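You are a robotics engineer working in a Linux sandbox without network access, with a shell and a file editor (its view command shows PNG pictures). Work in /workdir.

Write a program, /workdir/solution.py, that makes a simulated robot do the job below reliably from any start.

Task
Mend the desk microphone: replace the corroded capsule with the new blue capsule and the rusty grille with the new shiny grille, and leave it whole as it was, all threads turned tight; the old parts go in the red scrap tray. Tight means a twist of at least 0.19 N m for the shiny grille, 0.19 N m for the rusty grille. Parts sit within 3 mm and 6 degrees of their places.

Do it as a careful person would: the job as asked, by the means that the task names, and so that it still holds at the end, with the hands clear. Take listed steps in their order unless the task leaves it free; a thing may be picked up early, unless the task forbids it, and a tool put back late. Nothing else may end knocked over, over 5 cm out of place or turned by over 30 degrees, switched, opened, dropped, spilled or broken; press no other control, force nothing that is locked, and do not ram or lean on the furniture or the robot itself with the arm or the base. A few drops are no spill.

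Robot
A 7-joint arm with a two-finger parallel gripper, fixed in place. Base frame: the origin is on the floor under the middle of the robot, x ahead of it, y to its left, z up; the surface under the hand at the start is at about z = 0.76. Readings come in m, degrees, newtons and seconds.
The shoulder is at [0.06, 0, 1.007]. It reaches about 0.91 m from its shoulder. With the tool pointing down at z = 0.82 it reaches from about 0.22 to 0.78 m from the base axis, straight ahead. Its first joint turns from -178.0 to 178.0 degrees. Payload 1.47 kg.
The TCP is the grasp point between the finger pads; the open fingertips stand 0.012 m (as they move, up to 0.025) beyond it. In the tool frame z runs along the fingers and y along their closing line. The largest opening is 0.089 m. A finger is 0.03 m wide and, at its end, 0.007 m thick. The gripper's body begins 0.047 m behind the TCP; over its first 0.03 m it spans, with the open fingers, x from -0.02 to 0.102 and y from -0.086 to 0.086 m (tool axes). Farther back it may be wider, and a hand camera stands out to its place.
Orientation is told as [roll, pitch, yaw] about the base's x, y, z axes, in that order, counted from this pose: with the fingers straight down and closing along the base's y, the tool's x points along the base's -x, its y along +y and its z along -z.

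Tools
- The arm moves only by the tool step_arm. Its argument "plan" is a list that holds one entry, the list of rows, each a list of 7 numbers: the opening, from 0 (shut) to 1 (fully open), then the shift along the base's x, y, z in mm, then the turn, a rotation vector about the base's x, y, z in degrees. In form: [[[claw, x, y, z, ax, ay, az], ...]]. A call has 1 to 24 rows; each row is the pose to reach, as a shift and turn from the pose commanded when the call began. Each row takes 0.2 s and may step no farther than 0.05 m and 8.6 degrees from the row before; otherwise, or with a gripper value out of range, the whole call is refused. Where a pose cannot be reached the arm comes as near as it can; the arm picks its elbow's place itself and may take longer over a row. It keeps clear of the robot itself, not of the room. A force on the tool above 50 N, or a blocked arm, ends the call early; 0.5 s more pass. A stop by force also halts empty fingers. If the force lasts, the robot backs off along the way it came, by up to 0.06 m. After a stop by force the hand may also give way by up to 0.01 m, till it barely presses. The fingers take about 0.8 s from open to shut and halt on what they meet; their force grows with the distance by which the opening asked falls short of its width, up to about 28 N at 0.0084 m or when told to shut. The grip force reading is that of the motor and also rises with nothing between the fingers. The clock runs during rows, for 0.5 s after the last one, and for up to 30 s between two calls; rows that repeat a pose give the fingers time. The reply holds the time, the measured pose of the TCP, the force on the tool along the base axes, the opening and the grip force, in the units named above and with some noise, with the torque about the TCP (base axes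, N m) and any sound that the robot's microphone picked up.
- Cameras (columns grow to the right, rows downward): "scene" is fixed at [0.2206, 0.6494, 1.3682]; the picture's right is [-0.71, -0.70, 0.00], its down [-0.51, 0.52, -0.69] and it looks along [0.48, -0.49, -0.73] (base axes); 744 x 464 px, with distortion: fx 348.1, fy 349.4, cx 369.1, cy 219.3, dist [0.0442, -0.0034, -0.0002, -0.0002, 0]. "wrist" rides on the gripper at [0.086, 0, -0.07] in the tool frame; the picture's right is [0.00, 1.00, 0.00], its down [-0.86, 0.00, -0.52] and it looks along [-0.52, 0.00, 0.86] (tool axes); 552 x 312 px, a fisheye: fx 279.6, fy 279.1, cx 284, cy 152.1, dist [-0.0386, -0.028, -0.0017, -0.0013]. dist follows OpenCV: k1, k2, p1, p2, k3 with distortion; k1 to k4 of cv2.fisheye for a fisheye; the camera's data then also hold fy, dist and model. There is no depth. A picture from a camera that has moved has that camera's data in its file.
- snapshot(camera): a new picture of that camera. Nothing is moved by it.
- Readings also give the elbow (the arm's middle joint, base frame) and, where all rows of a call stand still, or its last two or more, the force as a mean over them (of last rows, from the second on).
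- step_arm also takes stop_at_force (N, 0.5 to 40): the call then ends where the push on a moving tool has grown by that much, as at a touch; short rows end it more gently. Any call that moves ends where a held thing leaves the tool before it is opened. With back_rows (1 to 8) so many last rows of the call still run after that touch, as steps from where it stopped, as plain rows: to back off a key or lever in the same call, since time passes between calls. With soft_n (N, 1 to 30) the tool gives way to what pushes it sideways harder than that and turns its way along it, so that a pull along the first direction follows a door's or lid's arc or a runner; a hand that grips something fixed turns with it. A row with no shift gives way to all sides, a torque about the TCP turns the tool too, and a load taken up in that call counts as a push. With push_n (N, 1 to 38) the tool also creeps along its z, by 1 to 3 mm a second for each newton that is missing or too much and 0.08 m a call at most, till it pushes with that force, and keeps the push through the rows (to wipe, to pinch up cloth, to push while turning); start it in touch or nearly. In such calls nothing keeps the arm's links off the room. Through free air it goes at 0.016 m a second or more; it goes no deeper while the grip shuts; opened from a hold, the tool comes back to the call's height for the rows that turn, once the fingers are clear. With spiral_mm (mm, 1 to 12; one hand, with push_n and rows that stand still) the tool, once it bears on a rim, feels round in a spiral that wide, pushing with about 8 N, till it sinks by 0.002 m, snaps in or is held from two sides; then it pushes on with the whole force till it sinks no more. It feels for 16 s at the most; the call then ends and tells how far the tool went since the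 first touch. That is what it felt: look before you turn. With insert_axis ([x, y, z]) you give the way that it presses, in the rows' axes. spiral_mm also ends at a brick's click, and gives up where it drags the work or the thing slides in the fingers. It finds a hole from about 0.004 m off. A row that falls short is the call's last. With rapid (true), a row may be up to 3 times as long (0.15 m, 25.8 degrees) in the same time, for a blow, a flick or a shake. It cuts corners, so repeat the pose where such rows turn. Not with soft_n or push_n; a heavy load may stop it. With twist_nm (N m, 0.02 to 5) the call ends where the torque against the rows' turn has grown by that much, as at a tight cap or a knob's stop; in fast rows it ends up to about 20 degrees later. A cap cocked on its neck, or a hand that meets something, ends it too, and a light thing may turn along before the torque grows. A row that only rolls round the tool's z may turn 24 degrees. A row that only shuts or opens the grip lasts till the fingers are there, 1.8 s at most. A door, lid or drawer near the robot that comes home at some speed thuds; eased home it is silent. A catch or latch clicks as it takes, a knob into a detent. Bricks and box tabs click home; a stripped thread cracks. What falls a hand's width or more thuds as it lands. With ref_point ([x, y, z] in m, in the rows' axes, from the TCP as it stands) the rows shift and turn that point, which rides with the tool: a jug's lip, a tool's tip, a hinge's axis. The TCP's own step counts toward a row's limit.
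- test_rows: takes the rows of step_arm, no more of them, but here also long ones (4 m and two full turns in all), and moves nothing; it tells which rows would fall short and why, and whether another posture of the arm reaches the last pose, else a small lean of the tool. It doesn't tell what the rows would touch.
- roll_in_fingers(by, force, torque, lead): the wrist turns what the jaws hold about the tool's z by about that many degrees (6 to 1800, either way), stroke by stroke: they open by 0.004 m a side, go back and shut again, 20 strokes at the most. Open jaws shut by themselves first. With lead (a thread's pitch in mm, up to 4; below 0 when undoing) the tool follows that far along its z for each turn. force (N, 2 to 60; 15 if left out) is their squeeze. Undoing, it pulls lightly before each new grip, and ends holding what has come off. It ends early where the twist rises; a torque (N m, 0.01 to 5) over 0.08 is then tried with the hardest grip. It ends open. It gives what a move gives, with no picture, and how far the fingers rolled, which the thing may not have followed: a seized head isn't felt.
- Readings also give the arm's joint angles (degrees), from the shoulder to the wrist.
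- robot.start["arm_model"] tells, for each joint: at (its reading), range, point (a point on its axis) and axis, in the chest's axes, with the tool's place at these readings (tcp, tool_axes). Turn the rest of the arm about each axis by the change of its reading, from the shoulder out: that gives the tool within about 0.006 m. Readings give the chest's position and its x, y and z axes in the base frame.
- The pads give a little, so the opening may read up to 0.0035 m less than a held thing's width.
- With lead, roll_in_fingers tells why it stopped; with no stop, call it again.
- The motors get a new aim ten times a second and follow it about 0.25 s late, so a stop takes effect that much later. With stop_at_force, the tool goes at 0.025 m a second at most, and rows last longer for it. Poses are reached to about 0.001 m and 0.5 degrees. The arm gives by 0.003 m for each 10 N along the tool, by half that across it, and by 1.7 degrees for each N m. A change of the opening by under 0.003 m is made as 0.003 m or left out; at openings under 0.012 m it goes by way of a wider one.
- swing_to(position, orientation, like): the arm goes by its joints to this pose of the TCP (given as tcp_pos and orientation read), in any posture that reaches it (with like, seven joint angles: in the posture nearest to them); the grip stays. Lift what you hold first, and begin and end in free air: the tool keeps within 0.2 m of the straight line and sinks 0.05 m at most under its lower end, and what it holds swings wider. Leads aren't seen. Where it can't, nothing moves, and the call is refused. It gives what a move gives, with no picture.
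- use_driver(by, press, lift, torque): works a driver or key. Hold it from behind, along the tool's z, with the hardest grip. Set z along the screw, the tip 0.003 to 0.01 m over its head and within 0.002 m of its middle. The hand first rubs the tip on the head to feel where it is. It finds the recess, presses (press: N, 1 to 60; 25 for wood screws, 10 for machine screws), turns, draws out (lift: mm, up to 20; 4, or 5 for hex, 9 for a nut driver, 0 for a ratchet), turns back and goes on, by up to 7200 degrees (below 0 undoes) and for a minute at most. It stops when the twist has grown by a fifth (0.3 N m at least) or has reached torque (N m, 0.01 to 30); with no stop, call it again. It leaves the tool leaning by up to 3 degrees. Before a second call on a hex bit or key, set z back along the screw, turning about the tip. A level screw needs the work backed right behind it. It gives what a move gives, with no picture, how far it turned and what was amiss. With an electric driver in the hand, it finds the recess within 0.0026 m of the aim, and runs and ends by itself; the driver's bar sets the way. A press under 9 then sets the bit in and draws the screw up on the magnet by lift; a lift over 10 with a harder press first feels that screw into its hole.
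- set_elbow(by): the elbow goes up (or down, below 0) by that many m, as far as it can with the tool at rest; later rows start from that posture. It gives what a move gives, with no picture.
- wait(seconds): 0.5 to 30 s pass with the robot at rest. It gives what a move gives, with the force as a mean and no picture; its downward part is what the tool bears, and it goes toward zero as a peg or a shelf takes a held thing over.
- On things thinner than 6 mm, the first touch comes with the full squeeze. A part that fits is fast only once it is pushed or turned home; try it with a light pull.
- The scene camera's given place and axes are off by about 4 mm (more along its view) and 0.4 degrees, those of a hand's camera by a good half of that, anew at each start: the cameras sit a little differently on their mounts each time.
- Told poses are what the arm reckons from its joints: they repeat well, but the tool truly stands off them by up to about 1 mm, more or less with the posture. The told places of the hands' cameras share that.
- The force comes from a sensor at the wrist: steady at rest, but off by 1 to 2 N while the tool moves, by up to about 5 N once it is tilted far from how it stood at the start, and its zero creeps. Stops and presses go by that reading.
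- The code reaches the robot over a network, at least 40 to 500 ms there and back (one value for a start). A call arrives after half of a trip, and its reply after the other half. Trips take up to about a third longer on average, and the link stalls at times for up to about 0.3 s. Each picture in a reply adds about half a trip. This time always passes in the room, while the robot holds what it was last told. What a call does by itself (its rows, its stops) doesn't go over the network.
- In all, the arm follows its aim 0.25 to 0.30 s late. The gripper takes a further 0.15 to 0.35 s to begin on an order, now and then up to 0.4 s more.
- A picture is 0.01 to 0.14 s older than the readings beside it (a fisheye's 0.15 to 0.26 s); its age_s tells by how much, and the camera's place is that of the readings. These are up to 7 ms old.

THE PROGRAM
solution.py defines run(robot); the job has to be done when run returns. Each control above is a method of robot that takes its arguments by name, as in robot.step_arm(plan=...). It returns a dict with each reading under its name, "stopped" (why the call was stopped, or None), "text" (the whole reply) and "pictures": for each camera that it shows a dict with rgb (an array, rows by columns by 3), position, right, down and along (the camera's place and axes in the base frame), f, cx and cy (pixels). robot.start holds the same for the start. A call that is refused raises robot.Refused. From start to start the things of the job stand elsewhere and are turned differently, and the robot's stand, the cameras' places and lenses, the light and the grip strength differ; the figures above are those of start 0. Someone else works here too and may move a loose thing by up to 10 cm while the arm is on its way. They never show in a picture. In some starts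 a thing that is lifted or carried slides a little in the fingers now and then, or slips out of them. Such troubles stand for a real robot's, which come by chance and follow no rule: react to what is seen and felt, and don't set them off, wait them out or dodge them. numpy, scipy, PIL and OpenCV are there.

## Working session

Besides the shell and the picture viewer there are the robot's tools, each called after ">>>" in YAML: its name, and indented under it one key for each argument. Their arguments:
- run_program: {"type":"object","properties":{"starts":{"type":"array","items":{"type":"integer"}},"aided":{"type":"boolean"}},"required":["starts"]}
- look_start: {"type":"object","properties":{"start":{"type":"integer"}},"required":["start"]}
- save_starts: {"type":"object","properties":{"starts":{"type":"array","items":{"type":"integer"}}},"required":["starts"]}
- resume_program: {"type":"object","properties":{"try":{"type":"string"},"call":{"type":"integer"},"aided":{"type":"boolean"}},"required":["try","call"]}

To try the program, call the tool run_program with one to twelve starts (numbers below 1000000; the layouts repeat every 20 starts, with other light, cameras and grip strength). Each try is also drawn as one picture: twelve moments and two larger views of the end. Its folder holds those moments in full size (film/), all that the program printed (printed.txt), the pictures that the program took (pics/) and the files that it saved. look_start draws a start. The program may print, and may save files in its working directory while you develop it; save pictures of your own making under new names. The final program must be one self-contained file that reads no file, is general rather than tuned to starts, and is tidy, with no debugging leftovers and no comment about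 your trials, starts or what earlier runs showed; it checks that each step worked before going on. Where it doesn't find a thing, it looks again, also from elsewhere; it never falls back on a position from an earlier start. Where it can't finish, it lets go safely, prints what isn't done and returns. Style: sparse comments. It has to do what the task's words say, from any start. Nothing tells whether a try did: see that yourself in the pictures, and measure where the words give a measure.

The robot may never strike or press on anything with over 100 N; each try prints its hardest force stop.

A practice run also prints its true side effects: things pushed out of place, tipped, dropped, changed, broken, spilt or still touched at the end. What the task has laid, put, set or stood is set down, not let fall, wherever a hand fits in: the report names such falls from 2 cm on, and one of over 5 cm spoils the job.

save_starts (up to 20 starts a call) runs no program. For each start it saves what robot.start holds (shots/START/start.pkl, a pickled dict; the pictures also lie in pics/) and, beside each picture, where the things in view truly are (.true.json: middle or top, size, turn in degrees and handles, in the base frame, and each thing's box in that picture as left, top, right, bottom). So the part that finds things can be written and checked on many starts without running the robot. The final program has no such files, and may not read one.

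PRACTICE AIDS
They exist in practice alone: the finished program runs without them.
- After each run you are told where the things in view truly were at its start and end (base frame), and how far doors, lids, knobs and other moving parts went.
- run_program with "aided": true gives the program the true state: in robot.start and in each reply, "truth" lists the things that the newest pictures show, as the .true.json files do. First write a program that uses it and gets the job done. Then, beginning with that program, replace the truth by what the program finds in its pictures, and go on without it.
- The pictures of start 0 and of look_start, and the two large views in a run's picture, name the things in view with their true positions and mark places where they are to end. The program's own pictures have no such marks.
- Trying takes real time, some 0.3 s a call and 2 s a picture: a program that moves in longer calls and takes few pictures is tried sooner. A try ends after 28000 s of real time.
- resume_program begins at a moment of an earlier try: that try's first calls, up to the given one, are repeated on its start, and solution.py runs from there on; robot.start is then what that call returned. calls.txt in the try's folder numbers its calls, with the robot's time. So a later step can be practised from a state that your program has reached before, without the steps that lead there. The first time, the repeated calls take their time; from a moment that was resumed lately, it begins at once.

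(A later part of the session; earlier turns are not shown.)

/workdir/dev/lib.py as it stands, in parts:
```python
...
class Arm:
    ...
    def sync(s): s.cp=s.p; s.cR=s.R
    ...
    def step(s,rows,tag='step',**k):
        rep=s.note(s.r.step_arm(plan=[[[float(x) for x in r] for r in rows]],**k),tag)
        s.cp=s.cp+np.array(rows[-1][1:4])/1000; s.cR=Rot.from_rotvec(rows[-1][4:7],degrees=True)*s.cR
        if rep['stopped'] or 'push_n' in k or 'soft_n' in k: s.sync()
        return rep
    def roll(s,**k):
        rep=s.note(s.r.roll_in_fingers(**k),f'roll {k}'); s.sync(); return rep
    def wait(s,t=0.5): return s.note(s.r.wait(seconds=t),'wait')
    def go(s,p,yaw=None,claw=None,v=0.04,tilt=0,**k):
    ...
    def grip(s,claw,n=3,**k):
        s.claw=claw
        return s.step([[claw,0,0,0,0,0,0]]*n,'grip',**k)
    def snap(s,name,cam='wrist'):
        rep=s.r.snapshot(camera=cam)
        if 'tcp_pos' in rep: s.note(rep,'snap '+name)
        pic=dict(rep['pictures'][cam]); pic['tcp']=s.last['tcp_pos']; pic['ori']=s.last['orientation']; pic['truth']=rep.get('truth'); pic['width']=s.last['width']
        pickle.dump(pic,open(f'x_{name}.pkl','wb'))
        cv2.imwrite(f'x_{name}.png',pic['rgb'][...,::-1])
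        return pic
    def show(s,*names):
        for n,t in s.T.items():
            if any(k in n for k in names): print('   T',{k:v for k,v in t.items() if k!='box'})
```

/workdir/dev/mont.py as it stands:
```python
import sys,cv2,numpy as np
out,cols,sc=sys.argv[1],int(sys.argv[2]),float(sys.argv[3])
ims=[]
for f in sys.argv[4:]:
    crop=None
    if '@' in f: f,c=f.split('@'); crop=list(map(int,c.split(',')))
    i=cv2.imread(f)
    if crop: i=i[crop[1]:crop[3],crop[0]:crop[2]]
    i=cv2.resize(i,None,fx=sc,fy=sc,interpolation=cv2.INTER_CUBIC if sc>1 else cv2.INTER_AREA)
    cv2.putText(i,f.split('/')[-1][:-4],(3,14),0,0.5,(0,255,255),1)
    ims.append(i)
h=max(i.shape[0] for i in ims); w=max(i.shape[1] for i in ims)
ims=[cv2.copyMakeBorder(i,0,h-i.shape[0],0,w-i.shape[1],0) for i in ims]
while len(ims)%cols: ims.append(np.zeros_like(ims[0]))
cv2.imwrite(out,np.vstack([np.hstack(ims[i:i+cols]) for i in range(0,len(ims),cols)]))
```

```bash
cd /workdir/runs/006_start0; cut -c1-190 printed.txt | head -32; cat calls.txt | tail -2; python3 ../../dev/mont.py /tmp/a.png 4 1.5 x_{c3,c4,t1,k0,k2,b0,b1,b3}.png@140,0,420,312
```

```text
[start] t=226.3 p=[0.411, 0.3413, 0.9497] o=[0.0, 0.1, -135.0] F=[0.2, 0.1, 0.9] M=[-0.02, 0.03, 0.0] w=0.0888 g=0.1 j7=1.2 stop=None
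[grip] t=230.1 p=[0.4113, 0.3411, 0.9316] o=[-0.1, -0.4, -135.0] F=[-0.4, 0.7, 1.0] M=[-0.03, 0.07, 0.0] w=0.0241 g=28.4 j7=1.8 stop=None
[pull] t=231.2 p=[0.4113, 0.3411, 0.9316] o=[0.0, -0.4, -135.0] F=[0.6, 1.0, -1.8] M=[-0.02, 0.05, 0.0] w=0.0241 g=28.2 j7=1.8 stop=None
[pull] t=232.2 p=[0.4112, 0.3411, 0.9317] o=[0.0, -0.4, -135.0] F=[1.2, 1.3, -6.9] M=[0.01, -0.01, 0.0] w=0.0241 g=27.8 j7=1.8 stop=None
[pull] t=233.2 p=[0.4112, 0.3411, 0.9317] o=[0.0, -0.4, -135.0] F=[1.2, 1.2, -10.4] M=[0.0, 0.01, 0.0] w=0.0241 g=28.1 j7=1.8 stop=None
[pull] t=234.3 p=[0.4114, 0.341, 0.9381] o=[0.0, -0.4, -135.0] F=[0.6, 0.0, 0.5] M=[-0.01, 0.09, 0.0] w=0.0241 g=28.2 j7=1.7 stop=None
      ['heard: pop']
[pull] t=235.3 p=[0.4112, 0.341, 0.9387] o=[0.0, -0.4, -135.0] F=[0.3, -0.1, 0.6] M=[0.02, 0.05, 0.0] w=0.0241 g=27.5 j7=1.6 stop=None
[pull] t=236.3 p=[0.4111, 0.3411, 0.9406] o=[0.0, -0.4, -135.0] F=[0.5, -0.1, 0.4] M=[0.0, 0.07, -0.01] w=0.0241 g=27.7 j7=1.6 stop=None
[pull] t=237.3 p=[0.4111, 0.341, 0.9415] o=[0.0, -0.4, -135.0] F=[0.6, -0.1, 0.2] M=[0.01, 0.09, -0.01] w=0.0241 g=27.7 j7=1.5 stop=None
[pull] t=238.3 p=[0.4112, 0.3411, 0.9434] o=[0.0, -0.4, -135.0] F=[0.5, -0.1, 0.3] M=[0.01, 0.07, 0.0] w=0.0241 g=28.0 j7=1.5 stop=None
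   T {'name': 'desk microphone', 'centre': [0.411, 0.341, 0.833], 'size': [0.12, 0.12, 0.137], 'yaw': -45.0, 'tilt': 0, 'foot_top_z': [0.765, 0.902]}
   T {'name': 'corroded capsule', 'centre': [0.411, 0.341, 0.921], 'size': [0.024, 0.024, 0.03], 'yaw': -45.0, 'tilt': 2, 'foot_top_z': [0.906, 0.936]}
   T {'name': 'desk microphone', 'centre': [0.411, 0.341, 0.833], 'size': [0.12, 0.12, 0.137], 'yaw': -45.0, 'tilt': 0, 'foot_top_z': [0.765, 0.902]}
   T {'name': 'corroded capsule', 'centre': [0.412, 0.341, 0.958], 'size': [0.024, 0.024, 0.03], 'yaw': -45.0, 'tilt': 2, 'foot_top_z': [0.943, 0.974]}
[go] t=245.2 p=[0.4986, 0.206, 0.8064] o=[0.0, -0.4, -135.0] F=[-0.1, -0.2, 1.8] M=[0.01, 0.06, 0.0] w=0.0241 g=27.4 j7=-14.2 stop=stopped in row 1: the force on the tool changed by as much 
[wait] t=246.3 p=[0.4988, 0.206, 0.8064] o=[0.0, -0.4, -135.0] F=[0.0, -0.2, 1.1] M=[0.04, 0.03, 0.0] w=0.0241 g=28.2 j7=-14.2 stop=None
[grip] t=247.4 p=[0.4988, 0.206, 0.8064] o=[0.0, -0.4, -135.0] F=[0.1, -0.2, 1.0] M=[0.03, 0.02, 0.01] w=0.0356 g=0.0 j7=-14.2 stop=None
   T {'name': 'corroded capsule', 'centre': [0.498, 0.205, 0.784], 'size': [0.024, 0.024, 0.03], 'yaw': -45.0, 'tilt': 0, 'foot_top_z': [0.769, 0.799]}
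   T {'name': 'corroded capsule', 'centre': [0.498, 0.205, 0.784], 'size': [0.024, 0.024, 0.03], 'yaw': -45.0, 'tilt': 0, 'foot_top_z': [0.769, 0.799]}
[grip] t=269.6 p=[0.2418, 0.4192, 0.803] o=[-0.1, 0.1, -45.0] F=[1.1, 0.6, 1.0] M=[0.0, 0.05, 0.01] w=0.0241 g=27.8 j7=-56.8 stop=None
[pull] t=270.7 p=[0.2417, 0.4189, 0.8047] o=[-0.1, 0.1, -45.0] F=[0.9, 0.5, 0.2] M=[-0.01, 0.05, -0.01] w=0.0241 g=28.2 j7=-57.0 stop=None
[pull] t=271.6 p=[0.2419, 0.4189, 0.8068] o=[-0.2, 0.1, -45.0] F=[0.7, 0.0, 0.5] M=[0.0, 0.1, 0.01] w=0.0241 g=28.0 j7=-57.2 stop=None
[pull] t=272.6 p=[0.242, 0.4189, 0.8089] o=[-0.2, 0.1, -45.0] F=[0.5, -0.1, 0.6] M=[0.01, 0.08, 0.0] w=0.0241 g=28.2 j7=-57.5 stop=None
[pull] t=273.6 p=[0.2418, 0.4189, 0.8108] o=[-0.1, 0.1, -45.0] F=[0.4, -0.2, 0.4] M=[0.03, 0.06, 0.0] w=0.0241 g=28.0 j7=-57.7 stop=None
[pull] t=274.6 p=[0.2416, 0.4189, 0.8129] o=[-0.1, 0.1, -45.0] F=[0.3, -0.2, 0.5] M=[0.03, 0.05, 0.01] w=0.0241 g=28.0 j7=-57.9 stop=None
[pull] t=275.6 p=[0.2423, 0.4197, 0.8149] o=[-0.1, 0.1, -45.0] F=[0.3, 0.0, 0.4] M=[-0.01, 0.05, 0.0] w=0.0241 g=27.9 j7=-58.2 stop=None
   T {'name': 'blue capsule', 'centre': [0.242, 0.419, 0.829], 'size': [0.024, 0.024, 0.03], 'yaw': -45.0, 'tilt': 0, 'foot_top_z': [0.814, 0.844]}
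[wait] t=282.3 p=[0.4107, 0.3407, 0.945] o=[0.1, 0.2, -44.9] F=[0.6, -0.1, 0.4] M=[0.01, 0.09, 0.0] w=0.0241 g=27.7 j7=-88.7 stop=None
   T {'name': 'blue capsule', 'centre': [0.411, 0.341, 0.923], 'size': [0.024, 0.024, 0.03], 'yaw': -45.0, 'tilt': 1, 'foot_top_z': [0.908, 0.938]}
   T {'name': 'desk microphone', 'centre': [0.411, 0.341, 0.833], 'size': [0.12, 0.12, 0.137], 'yaw': -45.0, 'tilt': 0, 'foot_top_z': [0.765, 0.902]}
123 281.2 s snapshot
124 282.3 s wait
```

View /tmp/a.png

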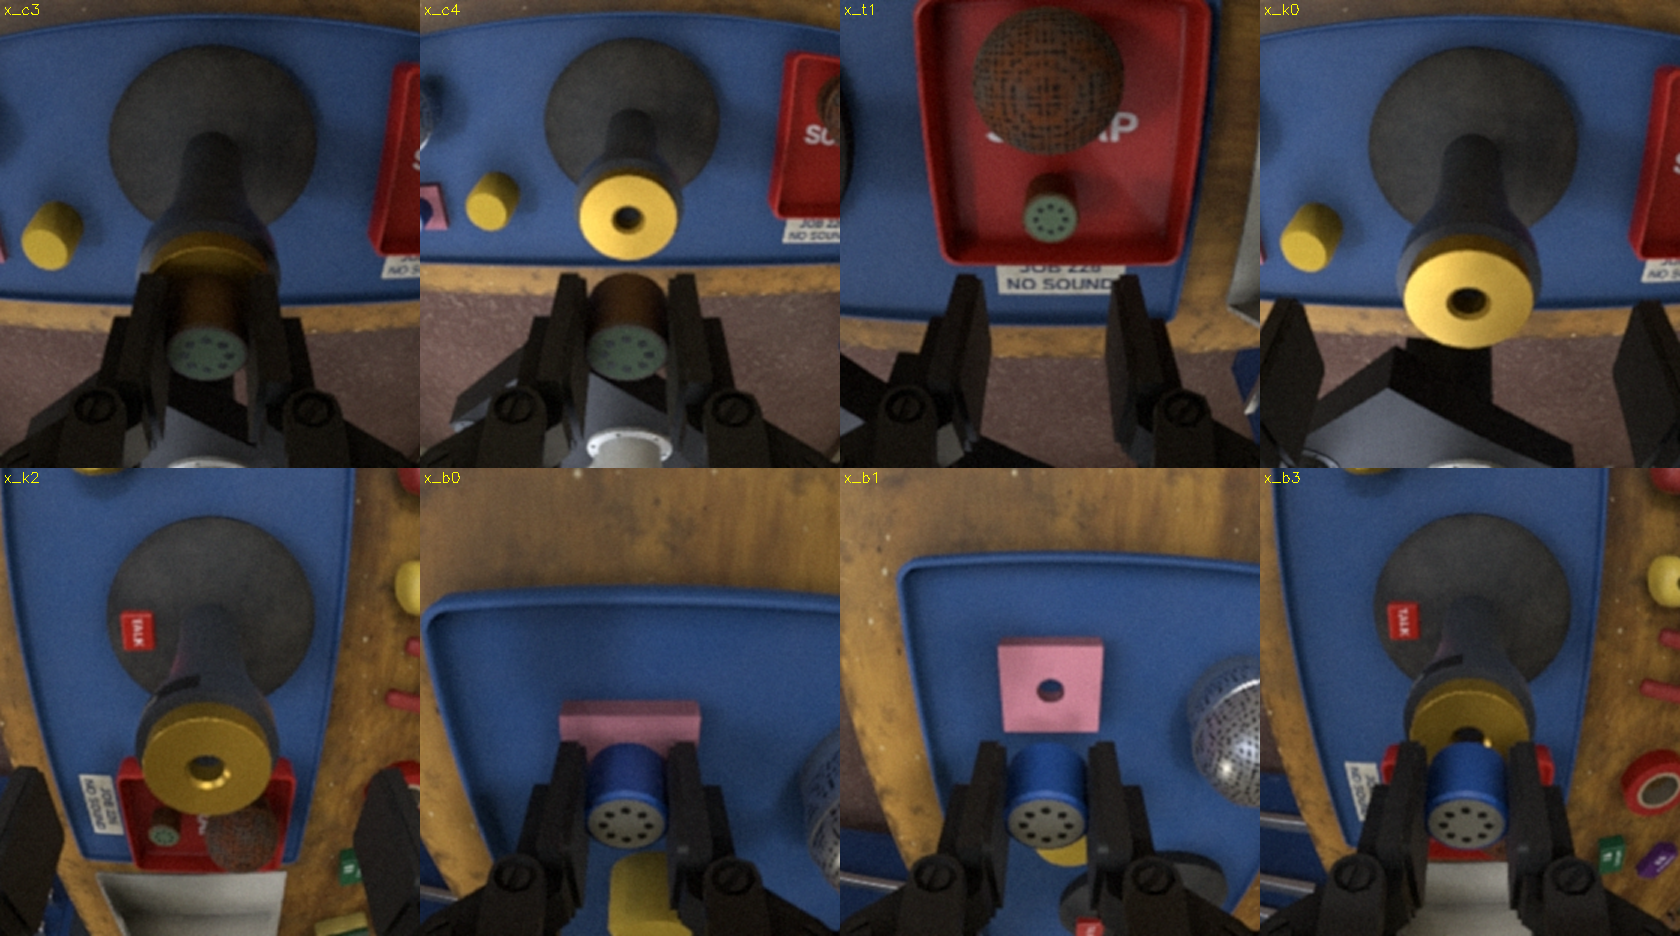

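```bash
cd /workdir; cat dev/lib.py - > solution.py <<'E'
def run(robot):
    a=Arm(robot)
    mic=np.array([0.4112,0.341,0]); Z=np.array([0,0,1.])
    pk=np.array([0.2977,0.3764,0]); sh=np.array([0.309,0.472,0])
    a.go(mic+0.941*Z,-45)
    for i in range(12):
        r=a.step([[0,0,0,-1.5,0,0,0]]*2,'push')
        if r['wrist_force'][2]>25: break
    a.show('blue'); a.snap('i0')
    a.sync(); a.grip(0.4,1); a.sync()
    a.go(mic+0.98*Z,-45); a.sync(); a.go(mic+0.95*Z,-45); a.snap('i1'); a.show('blue')
    a.go(mic+1.0*Z,-225); a.wait(); print(a.cp)
    a.go(pk+1.0*Z,-225,claw=0.55); a.go(pk+0.83*Z,-225); a.go(pk+0.795*Z,-225); a.grip(0.033/0.089,1)
    a.go(pk+0.99*Z,-225); a.go(mic+0.99*Z,-225); a.go(mic+0.958*Z,-225); a.snap('j0')
    for i in range(16):
        r=a.step([[a.claw,0,0,-2.5,0,0,0]]*2,'push')
        if r['wrist_force'][2]>8: break
    a.show('pop'); a.grip(0.55,1); a.go(mic+1.0*Z,-225); a.snap('j1')
    a.go(sh+1.0*Z,-135,claw=0.85); a.go(sh+0.85*Z,-135); a.go(sh+0.795*Z,-135); a.grip(0,1)
    a.go(sh+1.0*Z,-135); a.go(mic+1.0*Z,-135); a.go(mic+0.97*Z,-135); a.snap('s0'); a.wait()
    a.go(mic+0.915*Z,-135,stop_at_force=4); a.wait(); a.snap('s1'); a.show('shiny')
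    for i in range(3):
        r=a.roll(by=720,force=30,lead=1.0,torque=0.3); a.snap('s2'); a.show('shiny','desk m')
        if r['stopped']: break
E
```

```text
(no output)
```

>>> resume_program:
  try: "006_start0"
  call: 124
  aided: true

```text
start 0: the program ran to its end; ended at 440 s after 60 calls; force stops 0; side effects: none; picture: runs/007_start0/film.png
truly, at the start (base frame, m): blue capsule middle [0.242, 0.419, 0.781], turned -45.0 degrees; shiny grille middle [0.309, 0.472, 0.794], turned -45.0 degrees; rusty grille middle [0.411, 0.341, 0.922], turned -45.0 degrees; mic scrap top [0.523, 0.224, 0.769], turned -45.0 degrees; desk microphone middle [0.411, 0.341, 0.833], turned -45.0 degrees; microphone job tray middle [0.396, 0.325, 0.767], turned -45.0 degrees; red scrap tray middle [0.523, 0.224, 0.777], turned -45.0 degrees; flat screwdriver middle [0.541, 0.52, 0.775], turned 50.0 degrees; cross screwdriver middle [0.495, 0.552, 0.775], turned 39.0 degrees; pliers middle [0.599, 0.447, 0.768], turned 35.0 degrees; insulating tape middle [0.629, 0.347, 0.769], turned -45.0 degrees
truly, at the end (base frame, m): shiny grille middle [0.412, 0.342, 0.922], turned -40.0 degrees; corroded capsule middle [0.498, 0.205, 0.784], turned -45.0 degrees; rusty grille middle [0.538, 0.246, 0.798], turned -43.0 degrees; mic scrap top [0.523, 0.224, 0.769], turned -45.0 degrees; desk microphone middle [0.412, 0.342, 0.833], turned -47.0 degrees; microphone job tray middle [0.396, 0.325, 0.767], turned -45.0 degrees; red scrap tray middle [0.523, 0.224, 0.777], turned -45.0 degrees; flat screwdriver middle [0.541, 0.52, 0.775], turned 50.0 degrees; pliers middle [0.599, 0.447, 0.768], turned 35.0 degrees; cross screwdriver middle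 [0.495, 0.552, 0.775], turned 39.0 degrees; insulating tape middle [0.629, 0.347, 0.769], turned -45.0 degrees; block battery middle [0.687, 0.261, 0.768], turned -35.0 degrees; insulating tape middle [0.693, 0.396, 0.769], turned -45.0 degrees; steel parts dish middle [0.353, 0.665, 0.781], turned -45.0 degrees; block battery middle [0.743, 0.289, 0.768], turned -65.0 degrees; old timer board middle [0.583, 0.654, 0.764], turned -20.0 degrees
.7] F=[0.7, -0.1, 2.2] M=[0.04, 0.1, 0.0] w=0.036 g=18.6 j7=91.6 stop=None
[push] t=327.5 p=[0.4113, 0.3412, 0.9311] o=[-0.2, 0.0, 134.7] F=[0.2, -0.4, 3.8] M=[0.02, 0.12, 0.01] w=0.036 g=18.6 j7=91.7 stop=None
[push] t=328.5 p=[0.4114, 0.3412, 0.9311] o=[-0.2, 0.0, 134.7] F=[-1.5, -2.1, 8.6] M=[-0.04, 0.19, 0.02] w=0.036 g=18.5 j7=91.7 stop=None
   T {'name': 'pop filter', 'centre': [0.412, 0.341, 0.918], 'size': [0.036, 0.036, 0.032], 'yaw': -135.0, 'tilt': 0, 'foot_top_z': [0.902, 0.934]}
[grip] t=330.1 p=[0.4111, 0.341, 0.931] o=[-0.1, 0.0, 134.7] F=[0.7, -0.3, 0.5] M=[0.04, 0.1, 0.01] w=0.0491 g=0.0 j7=91.7 stop=None
[grip] t=339.2 p=[0.3089, 0.4718, 0.7942] o=[-0.3, 0.0, -135.4] F=[0.5, -0.4, 0.7] M=[0.07, 0.08, 0.0] w=0.0543 g=27.8 j7=31.2 stop=None
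[wait] t=345.1 p=[0.4109, 0.3413, 0.9696] o=[-0.3, 0.0, -135.3] F=[0.7, -0.5, 0.1] M=[0.07, 0.11, 0.0] w=0.0543 g=28.3 j7=0.9 stop=None
[go] t=347.9 p=[0.4115, 0.3415, 0.925] o=[-0.3, 0.0, -135.3] F=[0.6, -0.3, 1.0] M=[0.04, 0.07, 0.01] w=0.0543 g=27.4 j7=2.1 stop=stopped in row 2: the force on the tool changed by as much as was asked
[wait] t=349.0 p=[0.4115, 0.3415, 0.925] o=[-0.3, 0.0, -135.3] F=[0.7, -0.3, 0.9] M=[0.05, 0.1, 0.01] w=0.0543 g=27.6 j7=2.1 stop=None
   T {'name': 'shiny grille', 'centre': [0.412, 0.341, 0.925], 'size': [0.055, 0.055, 0.058], 'yaw': -45.0, 'tilt': 0, 'foot_top_z': [0.896, 0.954]}
[roll {'by': 720, 'force': 30, 'lead': 1.0, 'torque': 0.3}] t=400.8 p=[0.4117, 0.3412, 0.9244] o=[-1.4, 0.2, -136.2] F=[0.4, -0.4, 0.5] M=[0.05, 0.07, 0.0] w=0.0672 g=0.0 j7=1.2 stop=None
      ['fingers rolled: 720.0', 'strokes: 6']
   T {'name': 'shiny grille', 'centre': [0.412, 0.341, 0.923], 'size': [0.055, 0.055, 0.058], 'yaw': -45.0, 'tilt': 0, 'foot_top_z': [0.894, 0.952]}
   T {'name': 'desk microphone', 'centre': [0.412, 0.341, 0.833], 'size': [0.12, 0.12, 0.137], 'yaw': -45.0, 'tilt': 0, 'foot_top_z': [0.765, 0.902]}
[roll {'by': 720, 'force': 30, 'lead': 1.0, 'torque': 0.3}] t=439.8 p=[0.411, 0.3411, 0.9246] o=[-0.6, 0.5, -136.5] F=[0.3, -0.2, 0.7] M=[0.01, 0.04, 0.0] w=0.0676 g=0.2 j7=2.3 stop=the twist at the wrist rose to the torque asked for
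      ['fingers rolled: 333.0', 'strokes: 5']
   T {'name': 'shiny grille', 'centre': [0.412, 0.342, 0.922], 'size': [0.055, 0.055, 0.058], 'yaw': -40.0, 'tilt': 0, 'foot_top_z': [0.893, 0.951]}
   T {'name': 'desk microphone', 'centre': [0.412, 0.342, 0.833], 'size': [0.12, 0.12, 0.137], 'yaw': -47.0, 'tilt': 0, 'foot_top_z': [0.765, 0.902]}
```

```bash
cd /workdir/runs/007_start0; cut -c1-190 printed.txt | head -38; cat calls.txt | tail -12; python3 ../../dev/mont.py /tmp/a.png 4 1.5 x_{i0,i1,j0,j1,s0,s1,s2}.png@140,0,420,312
```

```text
[start] t=282.3 p=[0.4108, 0.3409, 0.945] o=[0.1, 0.2, -44.9] F=[0.6, -0.1, 0.4] M=[0.01, 0.09, 0.0] w=0.0241 g=28.2 j7=-88.7 stop=None
[push] t=284.3 p=[0.4112, 0.3411, 0.9394] o=[0.2, 0.2, -44.9] F=[0.5, 0.0, 0.6] M=[-0.01, 0.08, 0.01] w=0.0241 g=28.2 j7=-88.5 stop=None
[push] t=285.2 p=[0.4111, 0.3409, 0.9383] o=[0.1, 0.2, -44.9] F=[0.6, -0.2, 0.4] M=[0.02, 0.09, 0.01] w=0.0241 g=27.7 j7=-88.5 stop=None
[push] t=286.2 p=[0.4111, 0.3411, 0.9372] o=[0.1, 0.2, -44.9] F=[0.6, -0.4, 0.7] M=[0.05, 0.09, 0.0] w=0.0241 g=27.8 j7=-88.5 stop=None
[push] t=287.2 p=[0.411, 0.3411, 0.935] o=[0.1, 0.2, -44.9] F=[0.5, -0.2, 0.4] M=[0.03, 0.08, 0.01] w=0.0241 g=28.0 j7=-88.4 stop=None
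[push] t=288.2 p=[0.4111, 0.341, 0.9339] o=[0.1, 0.2, -44.9] F=[0.5, -0.3, 0.4] M=[0.03, 0.07, 0.0] w=0.0241 g=28.0 j7=-88.4 stop=None
[push] t=289.2 p=[0.4112, 0.3411, 0.9323] o=[0.1, 0.2, -44.9] F=[0.7, -0.2, 1.6] M=[0.0, 0.12, 0.01] w=0.0241 g=27.9 j7=-88.3 stop=None
[push] t=290.2 p=[0.4112, 0.3412, 0.9322] o=[0.1, 0.2, -44.9] F=[0.6, -0.4, 3.1] M=[0.0, 0.14, 0.01] w=0.0241 g=28.2 j7=-88.3 stop=None
[push] t=291.1 p=[0.4113, 0.3412, 0.9322] o=[0.1, 0.1, -44.9] F=[-0.7, -1.7, 6.9] M=[-0.05, 0.17, 0.01] w=0.0241 g=27.7 j7=-88.2 stop=None
[push] t=292.1 p=[0.4113, 0.3413, 0.9321] o=[0.1, 0.1, -44.9] F=[-1.3, -2.2, 8.7] M=[-0.08, 0.2, 0.01] w=0.0241 g=28.0 j7=-88.2 stop=None
[push] t=293.1 p=[0.4113, 0.3413, 0.9321] o=[0.1, 0.1, -44.9] F=[-2.5, -3.5, 12.1] M=[-0.11, 0.26, 0.01] w=0.0241 g=27.9 j7=-88.1 stop=None
[push] t=294.1 p=[0.4114, 0.3413, 0.9321] o=[0.1, 0.1, -44.9] F=[-3.3, -4.3, 14.1] M=[-0.12, 0.26, 0.01] w=0.0241 g=27.8 j7=-88.1 stop=None
[push] t=295.1 p=[0.4114, 0.3414, 0.932] o=[0.1, 0.1, -44.9] F=[-4.6, -5.3, 17.8] M=[-0.19, 0.28, 0.01] w=0.0241 g=28.3 j7=-88.1 stop=None
   T {'name': 'blue capsule', 'centre': [0.412, 0.341, 0.91], 'size': [0.024, 0.024, 0.03], 'yaw': -45.0, 'tilt': 0, 'foot_top_z': [0.895, 0.925]}
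[grip] t=297.2 p=[0.4112, 0.3413, 0.9321] o=[0.1, 0.2, -44.9] F=[0.6, -0.3, 0.6] M=[0.05, 0.09, 0.0] w=0.0356 g=0.0 j7=-88.3 stop=None
   T {'name': 'blue capsule', 'centre': [0.412, 0.341, 0.91], 'size': [0.024, 0.024, 0.03], 'yaw': -45.0, 'tilt': 0, 'foot_top_z': [0.895, 0.925]}
[wait] t=306.7 p=[0.411, 0.3411, 0.9995] o=[-0.5, 0.1, 134.8] F=[0.4, -0.3, 0.4] M=[0.04, 0.05, 0.0] w=0.0356 g=0.0 j7=90.2 stop=None
[0.4112 0.341  1.    ]
[grip] t=312.2 p=[0.2979, 0.3765, 0.794] o=[-0.1, 0.1, 134.7] F=[0.6, -0.1, 0.6] M=[0.0, 0.09, 0.0] w=0.036 g=18.3 j7=111.7 stop=None
[push] t=317.6 p=[0.4112, 0.3406, 0.955] o=[-0.2, 0.0, 134.7] F=[0.6, -0.2, 0.6] M=[0.03, 0.09, 0.01] w=0.036 g=18.4 j7=91.0 stop=None
[push] t=318.6 p=[0.4115, 0.341, 0.9521] o=[-0.2, 0.0, 134.7] F=[0.3, -0.2, 0.4] M=[0.03, 0.06, 0.01] w=0.036 g=18.4 j7=91.1 stop=None
[push] t=319.6 p=[0.4113, 0.3408, 0.9503] o=[-0.2, 0.0, 134.7] F=[0.4, 0.1, 1.1] M=[0.04, 0.08, 0.01] w=0.036 g=18.8 j7=91.1 stop=None
[push] t=320.6 p=[0.411, 0.3409, 0.9473] o=[-0.2, 0.0, 134.7] F=[0.1, 0.2, 1.8] M=[0.03, 0.04, 0.02] w=0.036 g=18.7 j7=91.2 stop=None
[push] t=321.6 p=[0.4114, 0.3413, 0.9454] o=[-0.2, 0.0, 134.7] F=[0.2, -0.2, 2.3] M=[0.05, 0.07, 0.01] w=0.036 g=18.5 j7=91.3 stop=None
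[push] t=322.6 p=[0.4114, 0.341, 0.9427] o=[-0.2, 0.0, 134.7] F=[0.6, 0.0, 2.0] M=[0.04, 0.09, 0.01] w=0.036 g=18.9 j7=91.4 stop=None
[push] t=323.6 p=[0.4113, 0.341, 0.9398] o=[-0.2, 0.0, 134.7] F=[0.6, -0.1, 1.9] M=[0.02, 0.09, 0.01] w=0.036 g=18.8 j7=91.4 stop=None
[push] t=324.6 p=[0.4115, 0.3411, 0.9379] o=[-0.2, 0.0, 134.7] F=[0.4, -0.3, 2.1] M=[0.05, 0.09, 0.0] w=0.036 g=18.6 j7=91.5 stop=None
[push] t=325.6 p=[0.4115, 0.341, 0.9352] o=[-0.2, 0.0, 134.7] F=[0.7, 0.0, 1.9] M=[0.03, 0.09, 0.01] w=0.036 g=18.8 j7=91.6 stop=None
[push] t=326.6 p=[0.4113, 0.341, 0.9329] o=[-0.2, 0.0, 134.7] F=[0.7, -0.1, 2.2] M=[0.04, 0.1, 0.0] w=0.036 g=18.6 j7=91.6 stop=None
[push] t=327.5 p=[0.4113, 0.3412, 0.9311] o=[-0.2, 0.0, 134.7] F=[0.2, -0.4, 3.8] M=[0.02, 0.12, 0.01] w=0.036 g=18.6 j7=91.7 stop=None
[push] t=328.5 p=[0.4114, 0.3412, 0.9311] o=[-0.2, 0.0, 134.7] F=[-1.5, -2.1, 8.6] M=[-0.04, 0.19, 0.02] w=0.036 g=18.5 j7=91.7 stop=None
   T {'name': 'pop filter', 'centre': [0.412, 0.341, 0.918], 'size': [0.036, 0.036, 0.032], 'yaw': -135.0, 'tilt': 0, 'foot_top_z': [0.902, 0.934]}
[grip] t=330.1 p=[0.4111, 0.341, 0.931] o=[-0.1, 0.0, 134.7] F=[0.7, -0.3, 0.5] M=[0.04, 0.1, 0.01] w=0.0491 g=0.0 j7=91.7 stop=None
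[grip] t=339.2 p=[0.3089, 0.4718, 0.7942] o=[-0.3, 0.0, -135.4] F=[0.5, -0.4, 0.7] M=[0.07, 0.08, 0.0] w=0.0543 g=27.8 j7=31.2 stop=None
[wait] t=345.1 p=[0.4109, 0.3413, 0.9696] o=[-0.3, 0.0, -135.3] F=[0.7, -0.5, 0.1] M=[0.07, 0.11, 0.0] w=0.0543 g=28.3 j7=0.9 stop=None
[go] t=347.9 p=[0.4115, 0.3415, 0.925] o=[-0.3, 0.0, -135.3] F=[0.6, -0.3, 1.0] M=[0.04, 0.07, 0.01] w=0.0543 g=27.4 j7=2.1 stop=stopped in row 2: the force on the tool changed by as much as
[wait] t=349.0 p=[0.4115, 0.3415, 0.925] o=[-0.3, 0.0, -135.3] F=[0.7, -0.3, 0.9] M=[0.05, 0.1, 0.01] w=0.0543 g=27.6 j7=2.1 stop=None
   T {'name': 'shiny grille', 'centre': [0.412, 0.341, 0.925], 'size': [0.055, 0.055, 0.058], 'yaw': -45.0, 'tilt': 0, 'foot_top_z': [0.896, 0.954]}
173 341.2 s step_arm
174 343.0 s step_arm
175 344.0 s step_arm
176 344.0 s snapshot
177 345.1 s wait
178 347.9 s step_arm
179 349.0 s wait
180 349.0 s snapshot
181 400.8 s roll_in_fingers
182 400.9 s snapshot
183 439.8 s roll_in_fingers
184 439.9 s snapshot
```

View /tmp/a.png

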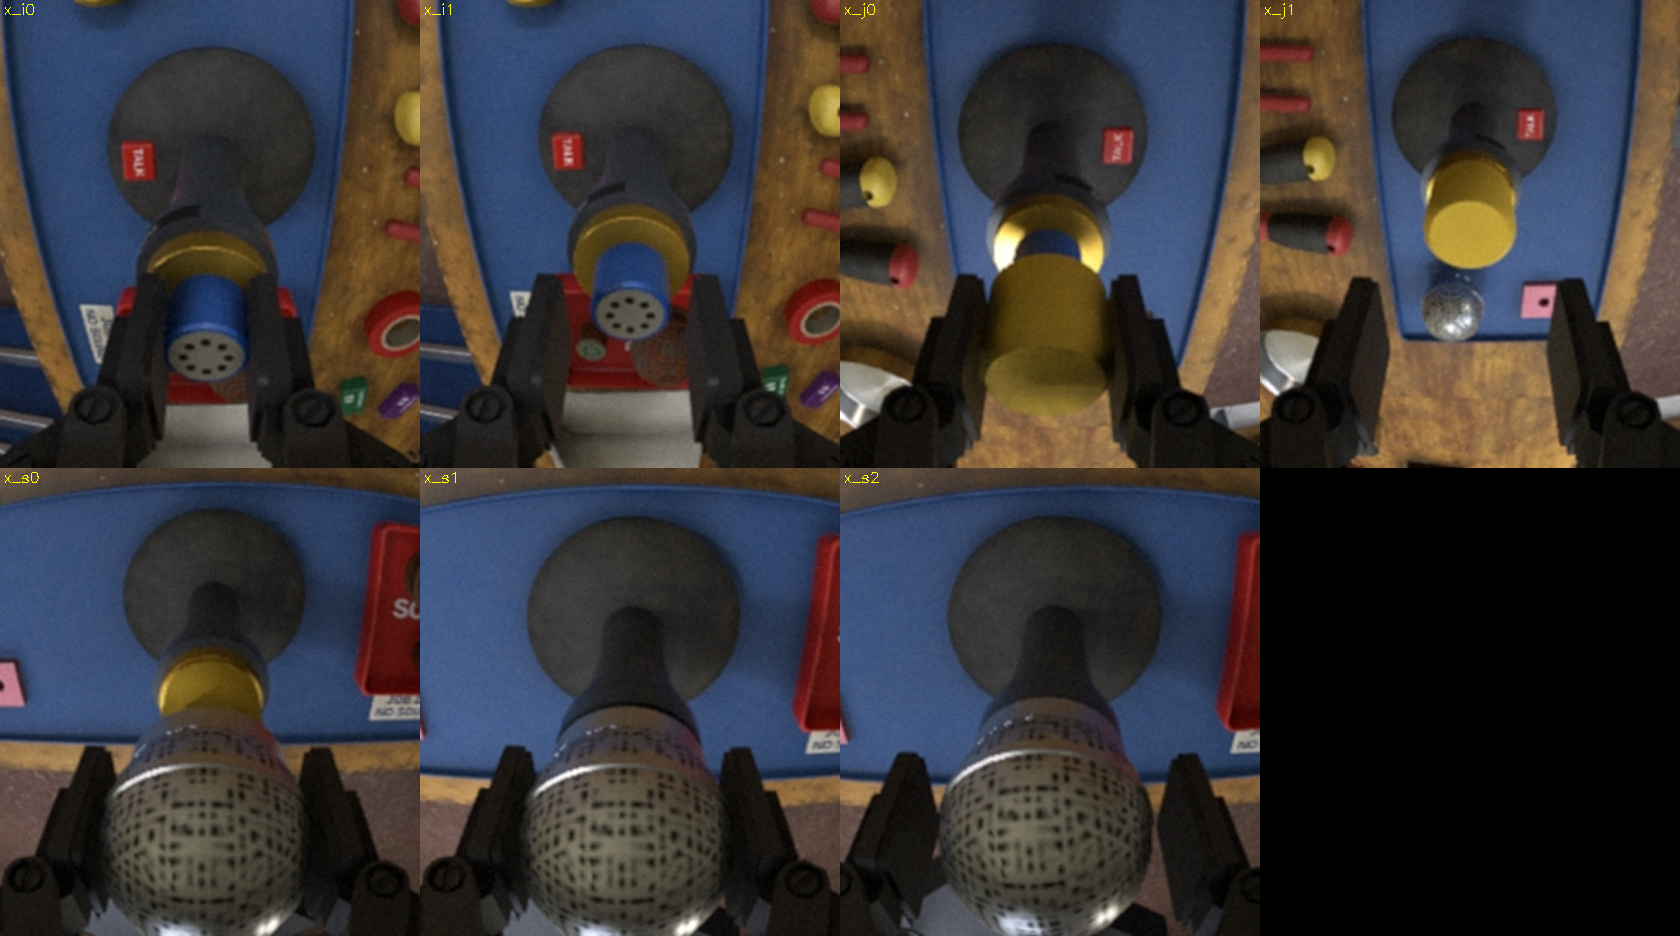

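```bash
cd /workdir; cat dev/lib.py - > solution.py <<'E'
def run(robot):
    a=Arm(robot)
    mic=np.array([0.4114,0.3415,0]); Z=np.array([0,0,1.])
    a.go(mic+0.922*Z,-135); a.wait(); a.grip(0,1)
    for i in range(10):
        r=a.step([[0,0,0,0,0,0,-1.5]]*2,'tw')
    a.snap('a'); a.show('shiny','desk m')
    a.grip(0.75,1); a.grip(0,1)
    for i in range(7):
        r=a.step([[0,0,0,1.5,0,0,0]]*2,'lift')
    a.snap('a'); a.show('shiny','desk m')
    a.step([[0,0,0,-1.5*i,0,0,0] for i in range(1,8)]); a.grip(0.75,1)
E
```

```text
(no output)
```

>>> resume_program:
  try: "007_start0"
  call: 183
  aided: true

```text
start 0: the program ran to its end; ended at 467 s after 26 calls; force stops 0; side effects: none; picture: runs/008_start0/film.png
truly, at the start (base frame, m): blue capsule middle [0.242, 0.419, 0.781], turned -45.0 degrees; shiny grille middle [0.309, 0.472, 0.794], turned -45.0 degrees; rusty grille middle [0.411, 0.341, 0.922], turned -45.0 degrees; mic scrap top [0.523, 0.224, 0.769], turned -45.0 degrees; desk microphone middle [0.411, 0.341, 0.833], turned -45.0 degrees; microphone job tray middle [0.396, 0.325, 0.767], turned -45.0 degrees; red scrap tray middle [0.523, 0.224, 0.777], turned -45.0 degrees; flat screwdriver middle [0.541, 0.52, 0.775], turned 50.0 degrees; cross screwdriver middle [0.495, 0.552, 0.775], turned 39.0 degrees; pliers middle [0.599, 0.447, 0.768], turned 35.0 degrees; insulating tape middle [0.629, 0.347, 0.769], turned -45.0 degrees
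truly, at the end (base frame, m): shiny grille middle [0.411, 0.34, 0.922], turned -47.0 degrees; corroded capsule middle [0.498, 0.205, 0.784], turned -45.0 degrees; rusty grille middle [0.538, 0.246, 0.798], turned -43.0 degrees; mic scrap top [0.523, 0.224, 0.769], turned -45.0 degrees; desk microphone middle [0.411, 0.34, 0.833], turned -47.0 degrees; microphone job tray middle [0.396, 0.325, 0.767], turned -45.0 degrees; red scrap tray middle [0.523, 0.224, 0.777], turned -45.0 degrees; flat screwdriver middle [0.541, 0.52, 0.775], turned 50.0 degrees; pliers middle [0.599, 0.447, 0.768], turned 35.0 degrees; cross screwdriver middle [0.495, 0.552, 0.775], turned 39.0 degrees; insulating tape middle [0.629, 0.347, 0.769], turned -45.0 degrees; block battery middle [0.687, 0.261, 0.768], turned -35.0 degrees; insulating tape middle [0.693, 0.396, 0.769], turned -45.0 degrees; steel parts dish middle [0.353, 0.665, 0.781], turned -45.0 degrees; block battery middle [0.743, 0.289, 0.768], turned -65.0 degrees; old timer board middle [0.583, 0.654, 0.764], turned -20.0 degrees
7 p=[0.4115, 0.342, 0.9225] o=[0.0, 0.2, -146.3] F=[0.9, -0.7, 0.5] M=[0.05, 0.09, 0.51] w=0.0536 g=26.6 j7=12.8 stop=None
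[tw] t=452.6 p=[0.4116, 0.3421, 0.9225] o=[0.0, 0.2, -147.9] F=[0.9, -0.6, 0.7] M=[0.05, 0.07, 0.39] w=0.0536 g=25.4 j7=14.5 stop=None
[tw] t=453.6 p=[0.4111, 0.3418, 0.9225] o=[-0.1, 0.3, -149.3] F=[1.2, 0.3, 2.7] M=[0.1, 0.08, 0.37] w=0.0532 g=25.2 j7=15.7 stop=None
   T {'name': 'shiny grille', 'centre': [0.412, 0.342, 0.922], 'size': [0.055, 0.055, 0.058], 'yaw': -47.0, 'tilt': 0, 'foot_top_z': [0.893, 0.951]}
   T {'name': 'desk microphone', 'centre': [0.412, 0.342, 0.833], 'size': [0.12, 0.12, 0.137], 'yaw': -47.0, 'tilt': 0, 'foot_top_z': [0.765, 0.902]}
[grip] t=454.9 p=[0.4111, 0.3417, 0.9224] o=[-0.1, 0.2, -150.4] F=[0.7, -0.3, 0.4] M=[0.03, 0.1, 0.01] w=0.0668 g=0.1 j7=16.7 stop=None
[grip] t=456.6 p=[0.4112, 0.3419, 0.9226] o=[-0.1, 0.1, -150.4] F=[-0.1, -1.1, 2.9] M=[0.16, -0.02, 0.02] w=0.0528 g=27.3 j7=16.8 stop=None
[lift] t=457.6 p=[0.4111, 0.3415, 0.9226] o=[-0.1, 0.1, -150.4] F=[1.2, 0.1, -1.6] M=[0.08, 0.06, 0.0] w=0.0528 g=27.5 j7=16.8 stop=None
[lift] t=458.6 p=[0.4111, 0.3415, 0.9226] o=[0.0, 0.1, -150.4] F=[1.3, 0.4, -4.7] M=[0.05, 0.05, 0.01] w=0.0528 g=28.0 j7=16.8 stop=None
[lift] t=459.6 p=[0.4111, 0.3415, 0.9226] o=[0.0, 0.1, -150.4] F=[2.0, 1.0, -10.4] M=[0.06, 0.04, 0.0] w=0.0528 g=27.2 j7=16.8 stop=None
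[lift] t=460.6 p=[0.4111, 0.3415, 0.9226] o=[0.0, 0.1, -150.4] F=[1.6, 0.7, -13.8] M=[0.06, 0.03, 0.0] w=0.0528 g=27.5 j7=16.8 stop=None
[lift] t=461.6 p=[0.4105, 0.3413, 0.9229] o=[0.0, 0.1, -150.3] F=[1.1, 0.7, -17.6] M=[0.12, -0.03, 0.05] w=0.0528 g=27.8 j7=16.7 stop=None
[lift] t=462.5 p=[0.4102, 0.3409, 0.9231] o=[0.0, -0.1, -150.4] F=[0.6, -0.4, -18.2] M=[0.07, 0.03, 0.0] w=0.0528 g=27.5 j7=16.8 stop=None
[lift] t=463.5 p=[0.4102, 0.34, 0.9242] o=[0.0, -0.3, -150.4] F=[0.3, 0.0, -19.0] M=[0.0, 0.05, 0.0] w=0.0528 g=27.6 j7=16.6 stop=None
   T {'name': 'shiny grille', 'centre': [0.411, 0.34, 0.923], 'size': [0.055, 0.055, 0.058], 'yaw': -47.0, 'tilt': 0, 'foot_top_z': [0.894, 0.953]}
   T {'name': 'desk microphone', 'centre': [0.411, 0.34, 0.835], 'size': [0.12, 0.12, 0.137], 'yaw': -47.0, 'tilt': 0, 'foot_top_z': [0.766, 0.904]}
[step] t=465.6 p=[0.4107, 0.3405, 0.923] o=[0.0, -0.1, -150.3] F=[-4.7, -5.6, 0.3] M=[-0.09, 0.23, 0.05] w=0.0528 g=27.9 j7=16.7 stop=None
[grip] t=467.2 p=[0.4116, 0.3409, 0.9236] o=[0.0, 0.1, -150.2] F=[0.3, -0.2, 0.4] M=[0.03, 0.05, 0.01] w=0.0668 g=0.2 j7=16.6 stop=None
```

```bash
cd /workdir; cut -c1-190 runs/008_start0/printed.txt | head -16;  cat dev/lib.py - > solution.py <<'E'
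def run(robot):
    a=Arm(robot)
    mic=np.array([0.4112,0.341,0]); Z=np.array([0,0,1.])
    a.go(mic+0.925*Z,-45,stop_at_force=4,v=0.002)
    for f in (10,16,20,24,28,32):
        r=a.step([[0,0,0,0,0,0,0]]*8,f'push{f}',push_n=f)
        if 'click' in r['text']: break
    a.snap('a'); a.show('blue','desk m')
    a.step([[0,0,0,0,0,0,0]]*2,'null')
    a.grip(0.4,1)
    a.snap('a'); a.show('blue','desk m')
E
```

```text
[start] t=439.8 p=[0.411, 0.341, 0.9243] o=[-0.6, 0.5, -136.5] F=[0.3, -0.2, 0.7] M=[0.01, 0.04, 0.0] w=0.0676 g=0.1 j7=2.3 stop=the twist at the wrist rose to the torque asked for
      ['fingers rolled: 333.0', 'strokes: 5']
[wait] t=441.9 p=[0.4115, 0.3417, 0.9222] o=[-0.1, 0.1, -135.3] F=[0.7, -0.5, 0.4] M=[0.07, 0.11, 0.0] w=0.0676 g=0.1 j7=1.8 stop=None
[grip] t=443.8 p=[0.4114, 0.3418, 0.9224] o=[-0.1, 0.1, -135.3] F=[0.7, -0.6, 0.6] M=[0.09, 0.1, 0.0] w=0.054 g=28.2 j7=1.8 stop=None
[tw] t=444.8 p=[0.4114, 0.3418, 0.9224] o=[-0.1, 0.1, -136.3] F=[0.7, -0.8, 0.7] M=[0.07, 0.07, 0.35] w=0.054 g=27.6 j7=2.7 stop=None
[tw] t=445.8 p=[0.4114, 0.3418, 0.9224] o=[-0.1, 0.1, -137.7] F=[0.5, -0.7, 0.3] M=[0.07, 0.06, 0.32] w=0.054 g=27.6 j7=4.2 stop=None
[tw] t=446.8 p=[0.4114, 0.3418, 0.9224] o=[-0.1, 0.1, -139.2] F=[0.6, -0.6, 0.7] M=[0.07, 0.08, 0.33] w=0.054 g=27.6 j7=5.6 stop=None
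[tw] t=447.7 p=[0.4114, 0.3418, 0.9224] o=[-0.1, 0.1, -140.8] F=[0.3, -0.6, 0.9] M=[0.07, 0.04, 0.33] w=0.054 g=27.6 j7=7.3 stop=None
[tw] t=448.7 p=[0.4114, 0.3418, 0.9224] o=[-0.1, 0.1, -141.9] F=[0.3, -0.5, 0.8] M=[0.04, 0.04, 0.35] w=0.054 g=27.3 j7=8.4 stop=None
[tw] t=449.7 p=[0.4115, 0.3419, 0.9224] o=[-0.1, 0.1, -143.1] F=[1.0, -0.6, 0.7] M=[0.06, 0.07, 0.62] w=0.054 g=27.4 j7=9.5 stop=None
[tw] t=450.7 p=[0.4115, 0.342, 0.9225] o=[-0.1, 0.2, -144.6] F=[0.9, -0.6, 0.6] M=[0.06, 0.08, 0.58] w=0.054 g=27.3 j7=11.1 stop=None
[tw] t=451.7 p=[0.4115, 0.342, 0.9225] o=[0.0, 0.2, -146.3] F=[0.9, -0.7, 0.5] M=[0.05, 0.09, 0.51] w=0.0536 g=26.6 j7=12.8 stop=None
[tw] t=452.6 p=[0.4116, 0.3421, 0.9225] o=[0.0, 0.2, -147.9] F=[0.9, -0.6, 0.7] M=[0.05, 0.07, 0.39] w=0.0536 g=25.4 j7=14.5 stop=None
[tw] t=453.6 p=[0.4111, 0.3418, 0.9225] o=[-0.1, 0.3, -149.3] F=[1.2, 0.3, 2.7] M=[0.1, 0.08, 0.37] w=0.0532 g=25.2 j7=15.7 stop=None
   T {'name': 'shiny grille', 'centre': [0.412, 0.342, 0.922], 'size': [0.055, 0.055, 0.058], 'yaw': -47.0, 'tilt': 0, 'foot_top_z': [0.893, 0.951]}
   T {'name': 'desk microphone', 'centre': [0.412, 0.342, 0.833], 'size': [0.12, 0.12, 0.137], 'yaw': -47.0, 'tilt': 0, 'foot_top_z': [0.765, 0.902]}
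```

>>> resume_program:
  try: "006_start0"
  call: 124
  aided: true

```text
start 0: the program ran to its end; ended at 301 s after 11 calls; force stops 0; side effects: none; picture: runs/009_start0/film.png
truly, at the start (base frame, m): blue capsule middle [0.242, 0.419, 0.781], turned -45.0 degrees; shiny grille middle [0.309, 0.472, 0.794], turned -45.0 degrees; rusty grille middle [0.411, 0.341, 0.922], turned -45.0 degrees; mic scrap top [0.523, 0.224, 0.769], turned -45.0 degrees; desk microphone middle [0.411, 0.341, 0.833], turned -45.0 degrees; microphone job tray middle [0.396, 0.325, 0.767], turned -45.0 degrees; red scrap tray middle [0.523, 0.224, 0.777], turned -45.0 degrees; flat screwdriver middle [0.541, 0.52, 0.775], turned 50.0 degrees; cross screwdriver middle [0.495, 0.552, 0.775], turned 39.0 degrees; pliers middle [0.599, 0.447, 0.768], turned 35.0 degrees; insulating tape middle [0.629, 0.347, 0.769], turned -45.0 degrees
truly, at the end (base frame, m): pop filter middle [0.298, 0.377, 0.781], turned -135.0 degrees; blue capsule middle [0.412, 0.342, 0.909], turned -45.0 degrees; shiny grille middle [0.309, 0.472, 0.794], turned -45.0 degrees; corroded capsule middle [0.499, 0.206, 0.784], turned -45.0 degrees; rusty grille middle [0.539, 0.247, 0.798], turned -43.0 degrees; desk microphone middle [0.412, 0.342, 0.833], turned -45.0 degrees; microphone job tray middle [0.396, 0.326, 0.767], turned -45.0 degrees; red scrap tray middle [0.524, 0.224, 0.777], turned -45.0 degrees; flat screwdriver middle [0.541, 0.52, 0.775], turned 50.0 degrees; pliers middle [0.599, 0.447, 0.768], turned 35.0 degrees; cross screwdriver middle [0.495, 0.552, 0.775], turned 39.0 degrees; insulating tape middle [0.629, 0.347, 0.769], turned -45.0 degrees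; block battery middle [0.687, 0.261, 0.768], turned -35.0 degrees; insulating tape middle [0.693, 0.396, 0.769], turned -45.0 degrees; steel parts dish middle [0.353, 0.665, 0.781], turned -45.0 degrees; block battery middle [0.743, 0.289, 0.768], turned -65.0 degrees
[start] t=282.3 p=[0.4108, 0.3409, 0.945] o=[0.1, 0.2, -44.9] F=[0.6, -0.1, 0.4] M=[0.01, 0.09, 0.0] w=0.0241 g=28.2 j7=-88.7 stop=None
[go] t=284.7 p=[0.4111, 0.3412, 0.9322] o=[0.1, 0.2, -44.9] F=[0.7, 0.0, 1.4] M=[0.0, 0.1, 0.01] w=0.0241 g=27.6 j7=-88.3 stop=stopped in row 9: the force on the tool changed by as much as was asked
[push10] t=286.9 p=[0.4113, 0.3415, 0.932] o=[0.1, 0.1, -44.9] F=[-2.0, -2.6, 9.9] M=[-0.14, 0.22, 0.01] w=0.0241 g=28.2 j7=-88.1 stop=None
[push16] t=289.1 p=[0.4114, 0.3416, 0.9319] o=[0.1, 0.1, -44.9] F=[-4.1, -4.9, 15.4] M=[-0.16, 0.28, 0.01] w=0.0241 g=27.7 j7=-88.1 stop=None
[push20] t=291.2 p=[0.4115, 0.3417, 0.9319] o=[0.2, 0.0, -44.9] F=[-6.0, -6.6, 21.0] M=[-0.24, 0.35, 0.0] w=0.0241 g=28.2 j7=-88.0 stop=None
[push24] t=293.4 p=[0.4116, 0.3418, 0.932] o=[0.4, 0.0, -44.9] F=[-5.7, -6.4, 23.7] M=[-0.22, 0.35, 0.01] w=0.0241 g=27.9 j7=-88.0 stop=None
[push28] t=295.6 p=[0.4117, 0.342, 0.9318] o=[0.4, 0.0, -44.9] F=[-7.1, -7.8, 27.3] M=[-0.25, 0.35, 0.0] w=0.0241 g=27.9 j7=-88.0 stop=None
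[push32] t=297.8 p=[0.4117, 0.3418, 0.931] o=[0.3, -0.1, -44.9] F=[-9.9, -10.7, 31.4] M=[-0.3, 0.4, 0.02] w=0.0241 g=28.0 j7=-87.9 stop=None
      ['heard: snap']
   T {'name': 'blue capsule', 'centre': [0.412, 0.342, 0.909], 'size': [0.024, 0.024, 0.03], 'yaw': -45.0, 'tilt': 0, 'foot_top_z': [0.894, 0.924]}
   T {'name': 'desk microphone', 'centre': [0.412, 0.342, 0.833], 'size': [0.12, 0.12, 0.137], 'yaw': -45.0, 'tilt': 0, 'foot_top_z': [0.765, 0.902]}
[null] t=298.9 p=[0.4118, 0.3419, 0.931] o=[0.3, -0.1, -44.9] F=[-9.9, -10.3, 31.6] M=[-0.32, 0.4, 0.01] w=0.0241 g=27.9 j7=-87.8 stop=None
[grip] t=300.9 p=[0.4117, 0.3418, 0.931] o=[0.3, 0.0, -44.9] F=[1.0, -0.1, 0.9] M=[0.0, 0.15, 0.01] w=0.0356 g=0.0 j7=-87.9 stop=None
   T {'name': 'blue capsule', 'centre': [0.412, 0.342, 0.909], 'size': [0.024, 0.024, 0.03], 'yaw': -45.0, 'tilt': 0, 'foot_top_z': [0.894, 0.924]}
   T {'name': 'desk microphone', 'centre': [0.412, 0.342, 0.833], 'size': [0.12, 0.12, 0.137], 'yaw': -45.0, 'tilt': 0, 'foot_top_z': [0.765, 0.902]}
```

```bash
cd /workdir; ls runs; cat dev/lib.py - > solution.py <<'E'
def run(robot):
    a=Arm(robot)
    mic=np.array([0.4112,0.341,0]); Z=np.array([0,0,1.])
    F0=np.array(a.wait()['mean force'])
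    a.go(mic+0.925*Z,-45,stop_at_force=4,v=0.002)
    F=np.zeros(3); tot=np.zeros(3)
    for i in range(22):
        d=np.array([0.2*F[0],0.2*F[1],-1.0]); tot+=d
        r=a.step([[0,*d,0,0,0]]*3,f'push {tot.round(1)}')
        F=np.array(r['mean force'])-F0
        if F[2]>34: break
    a.snap('a'); a.show('blue','desk m')
    a.step([[0,*(-tot*k/3),0,0,0] for k in (1,2,3,3)],'back')
    a.grip(0.4,1)
    a.snap('a'); a.show('blue','desk m')
E
```

```text
002_start0
003_start0
004_start0
005_start0
006_start0
007_start0
008_start0
009_start0
```

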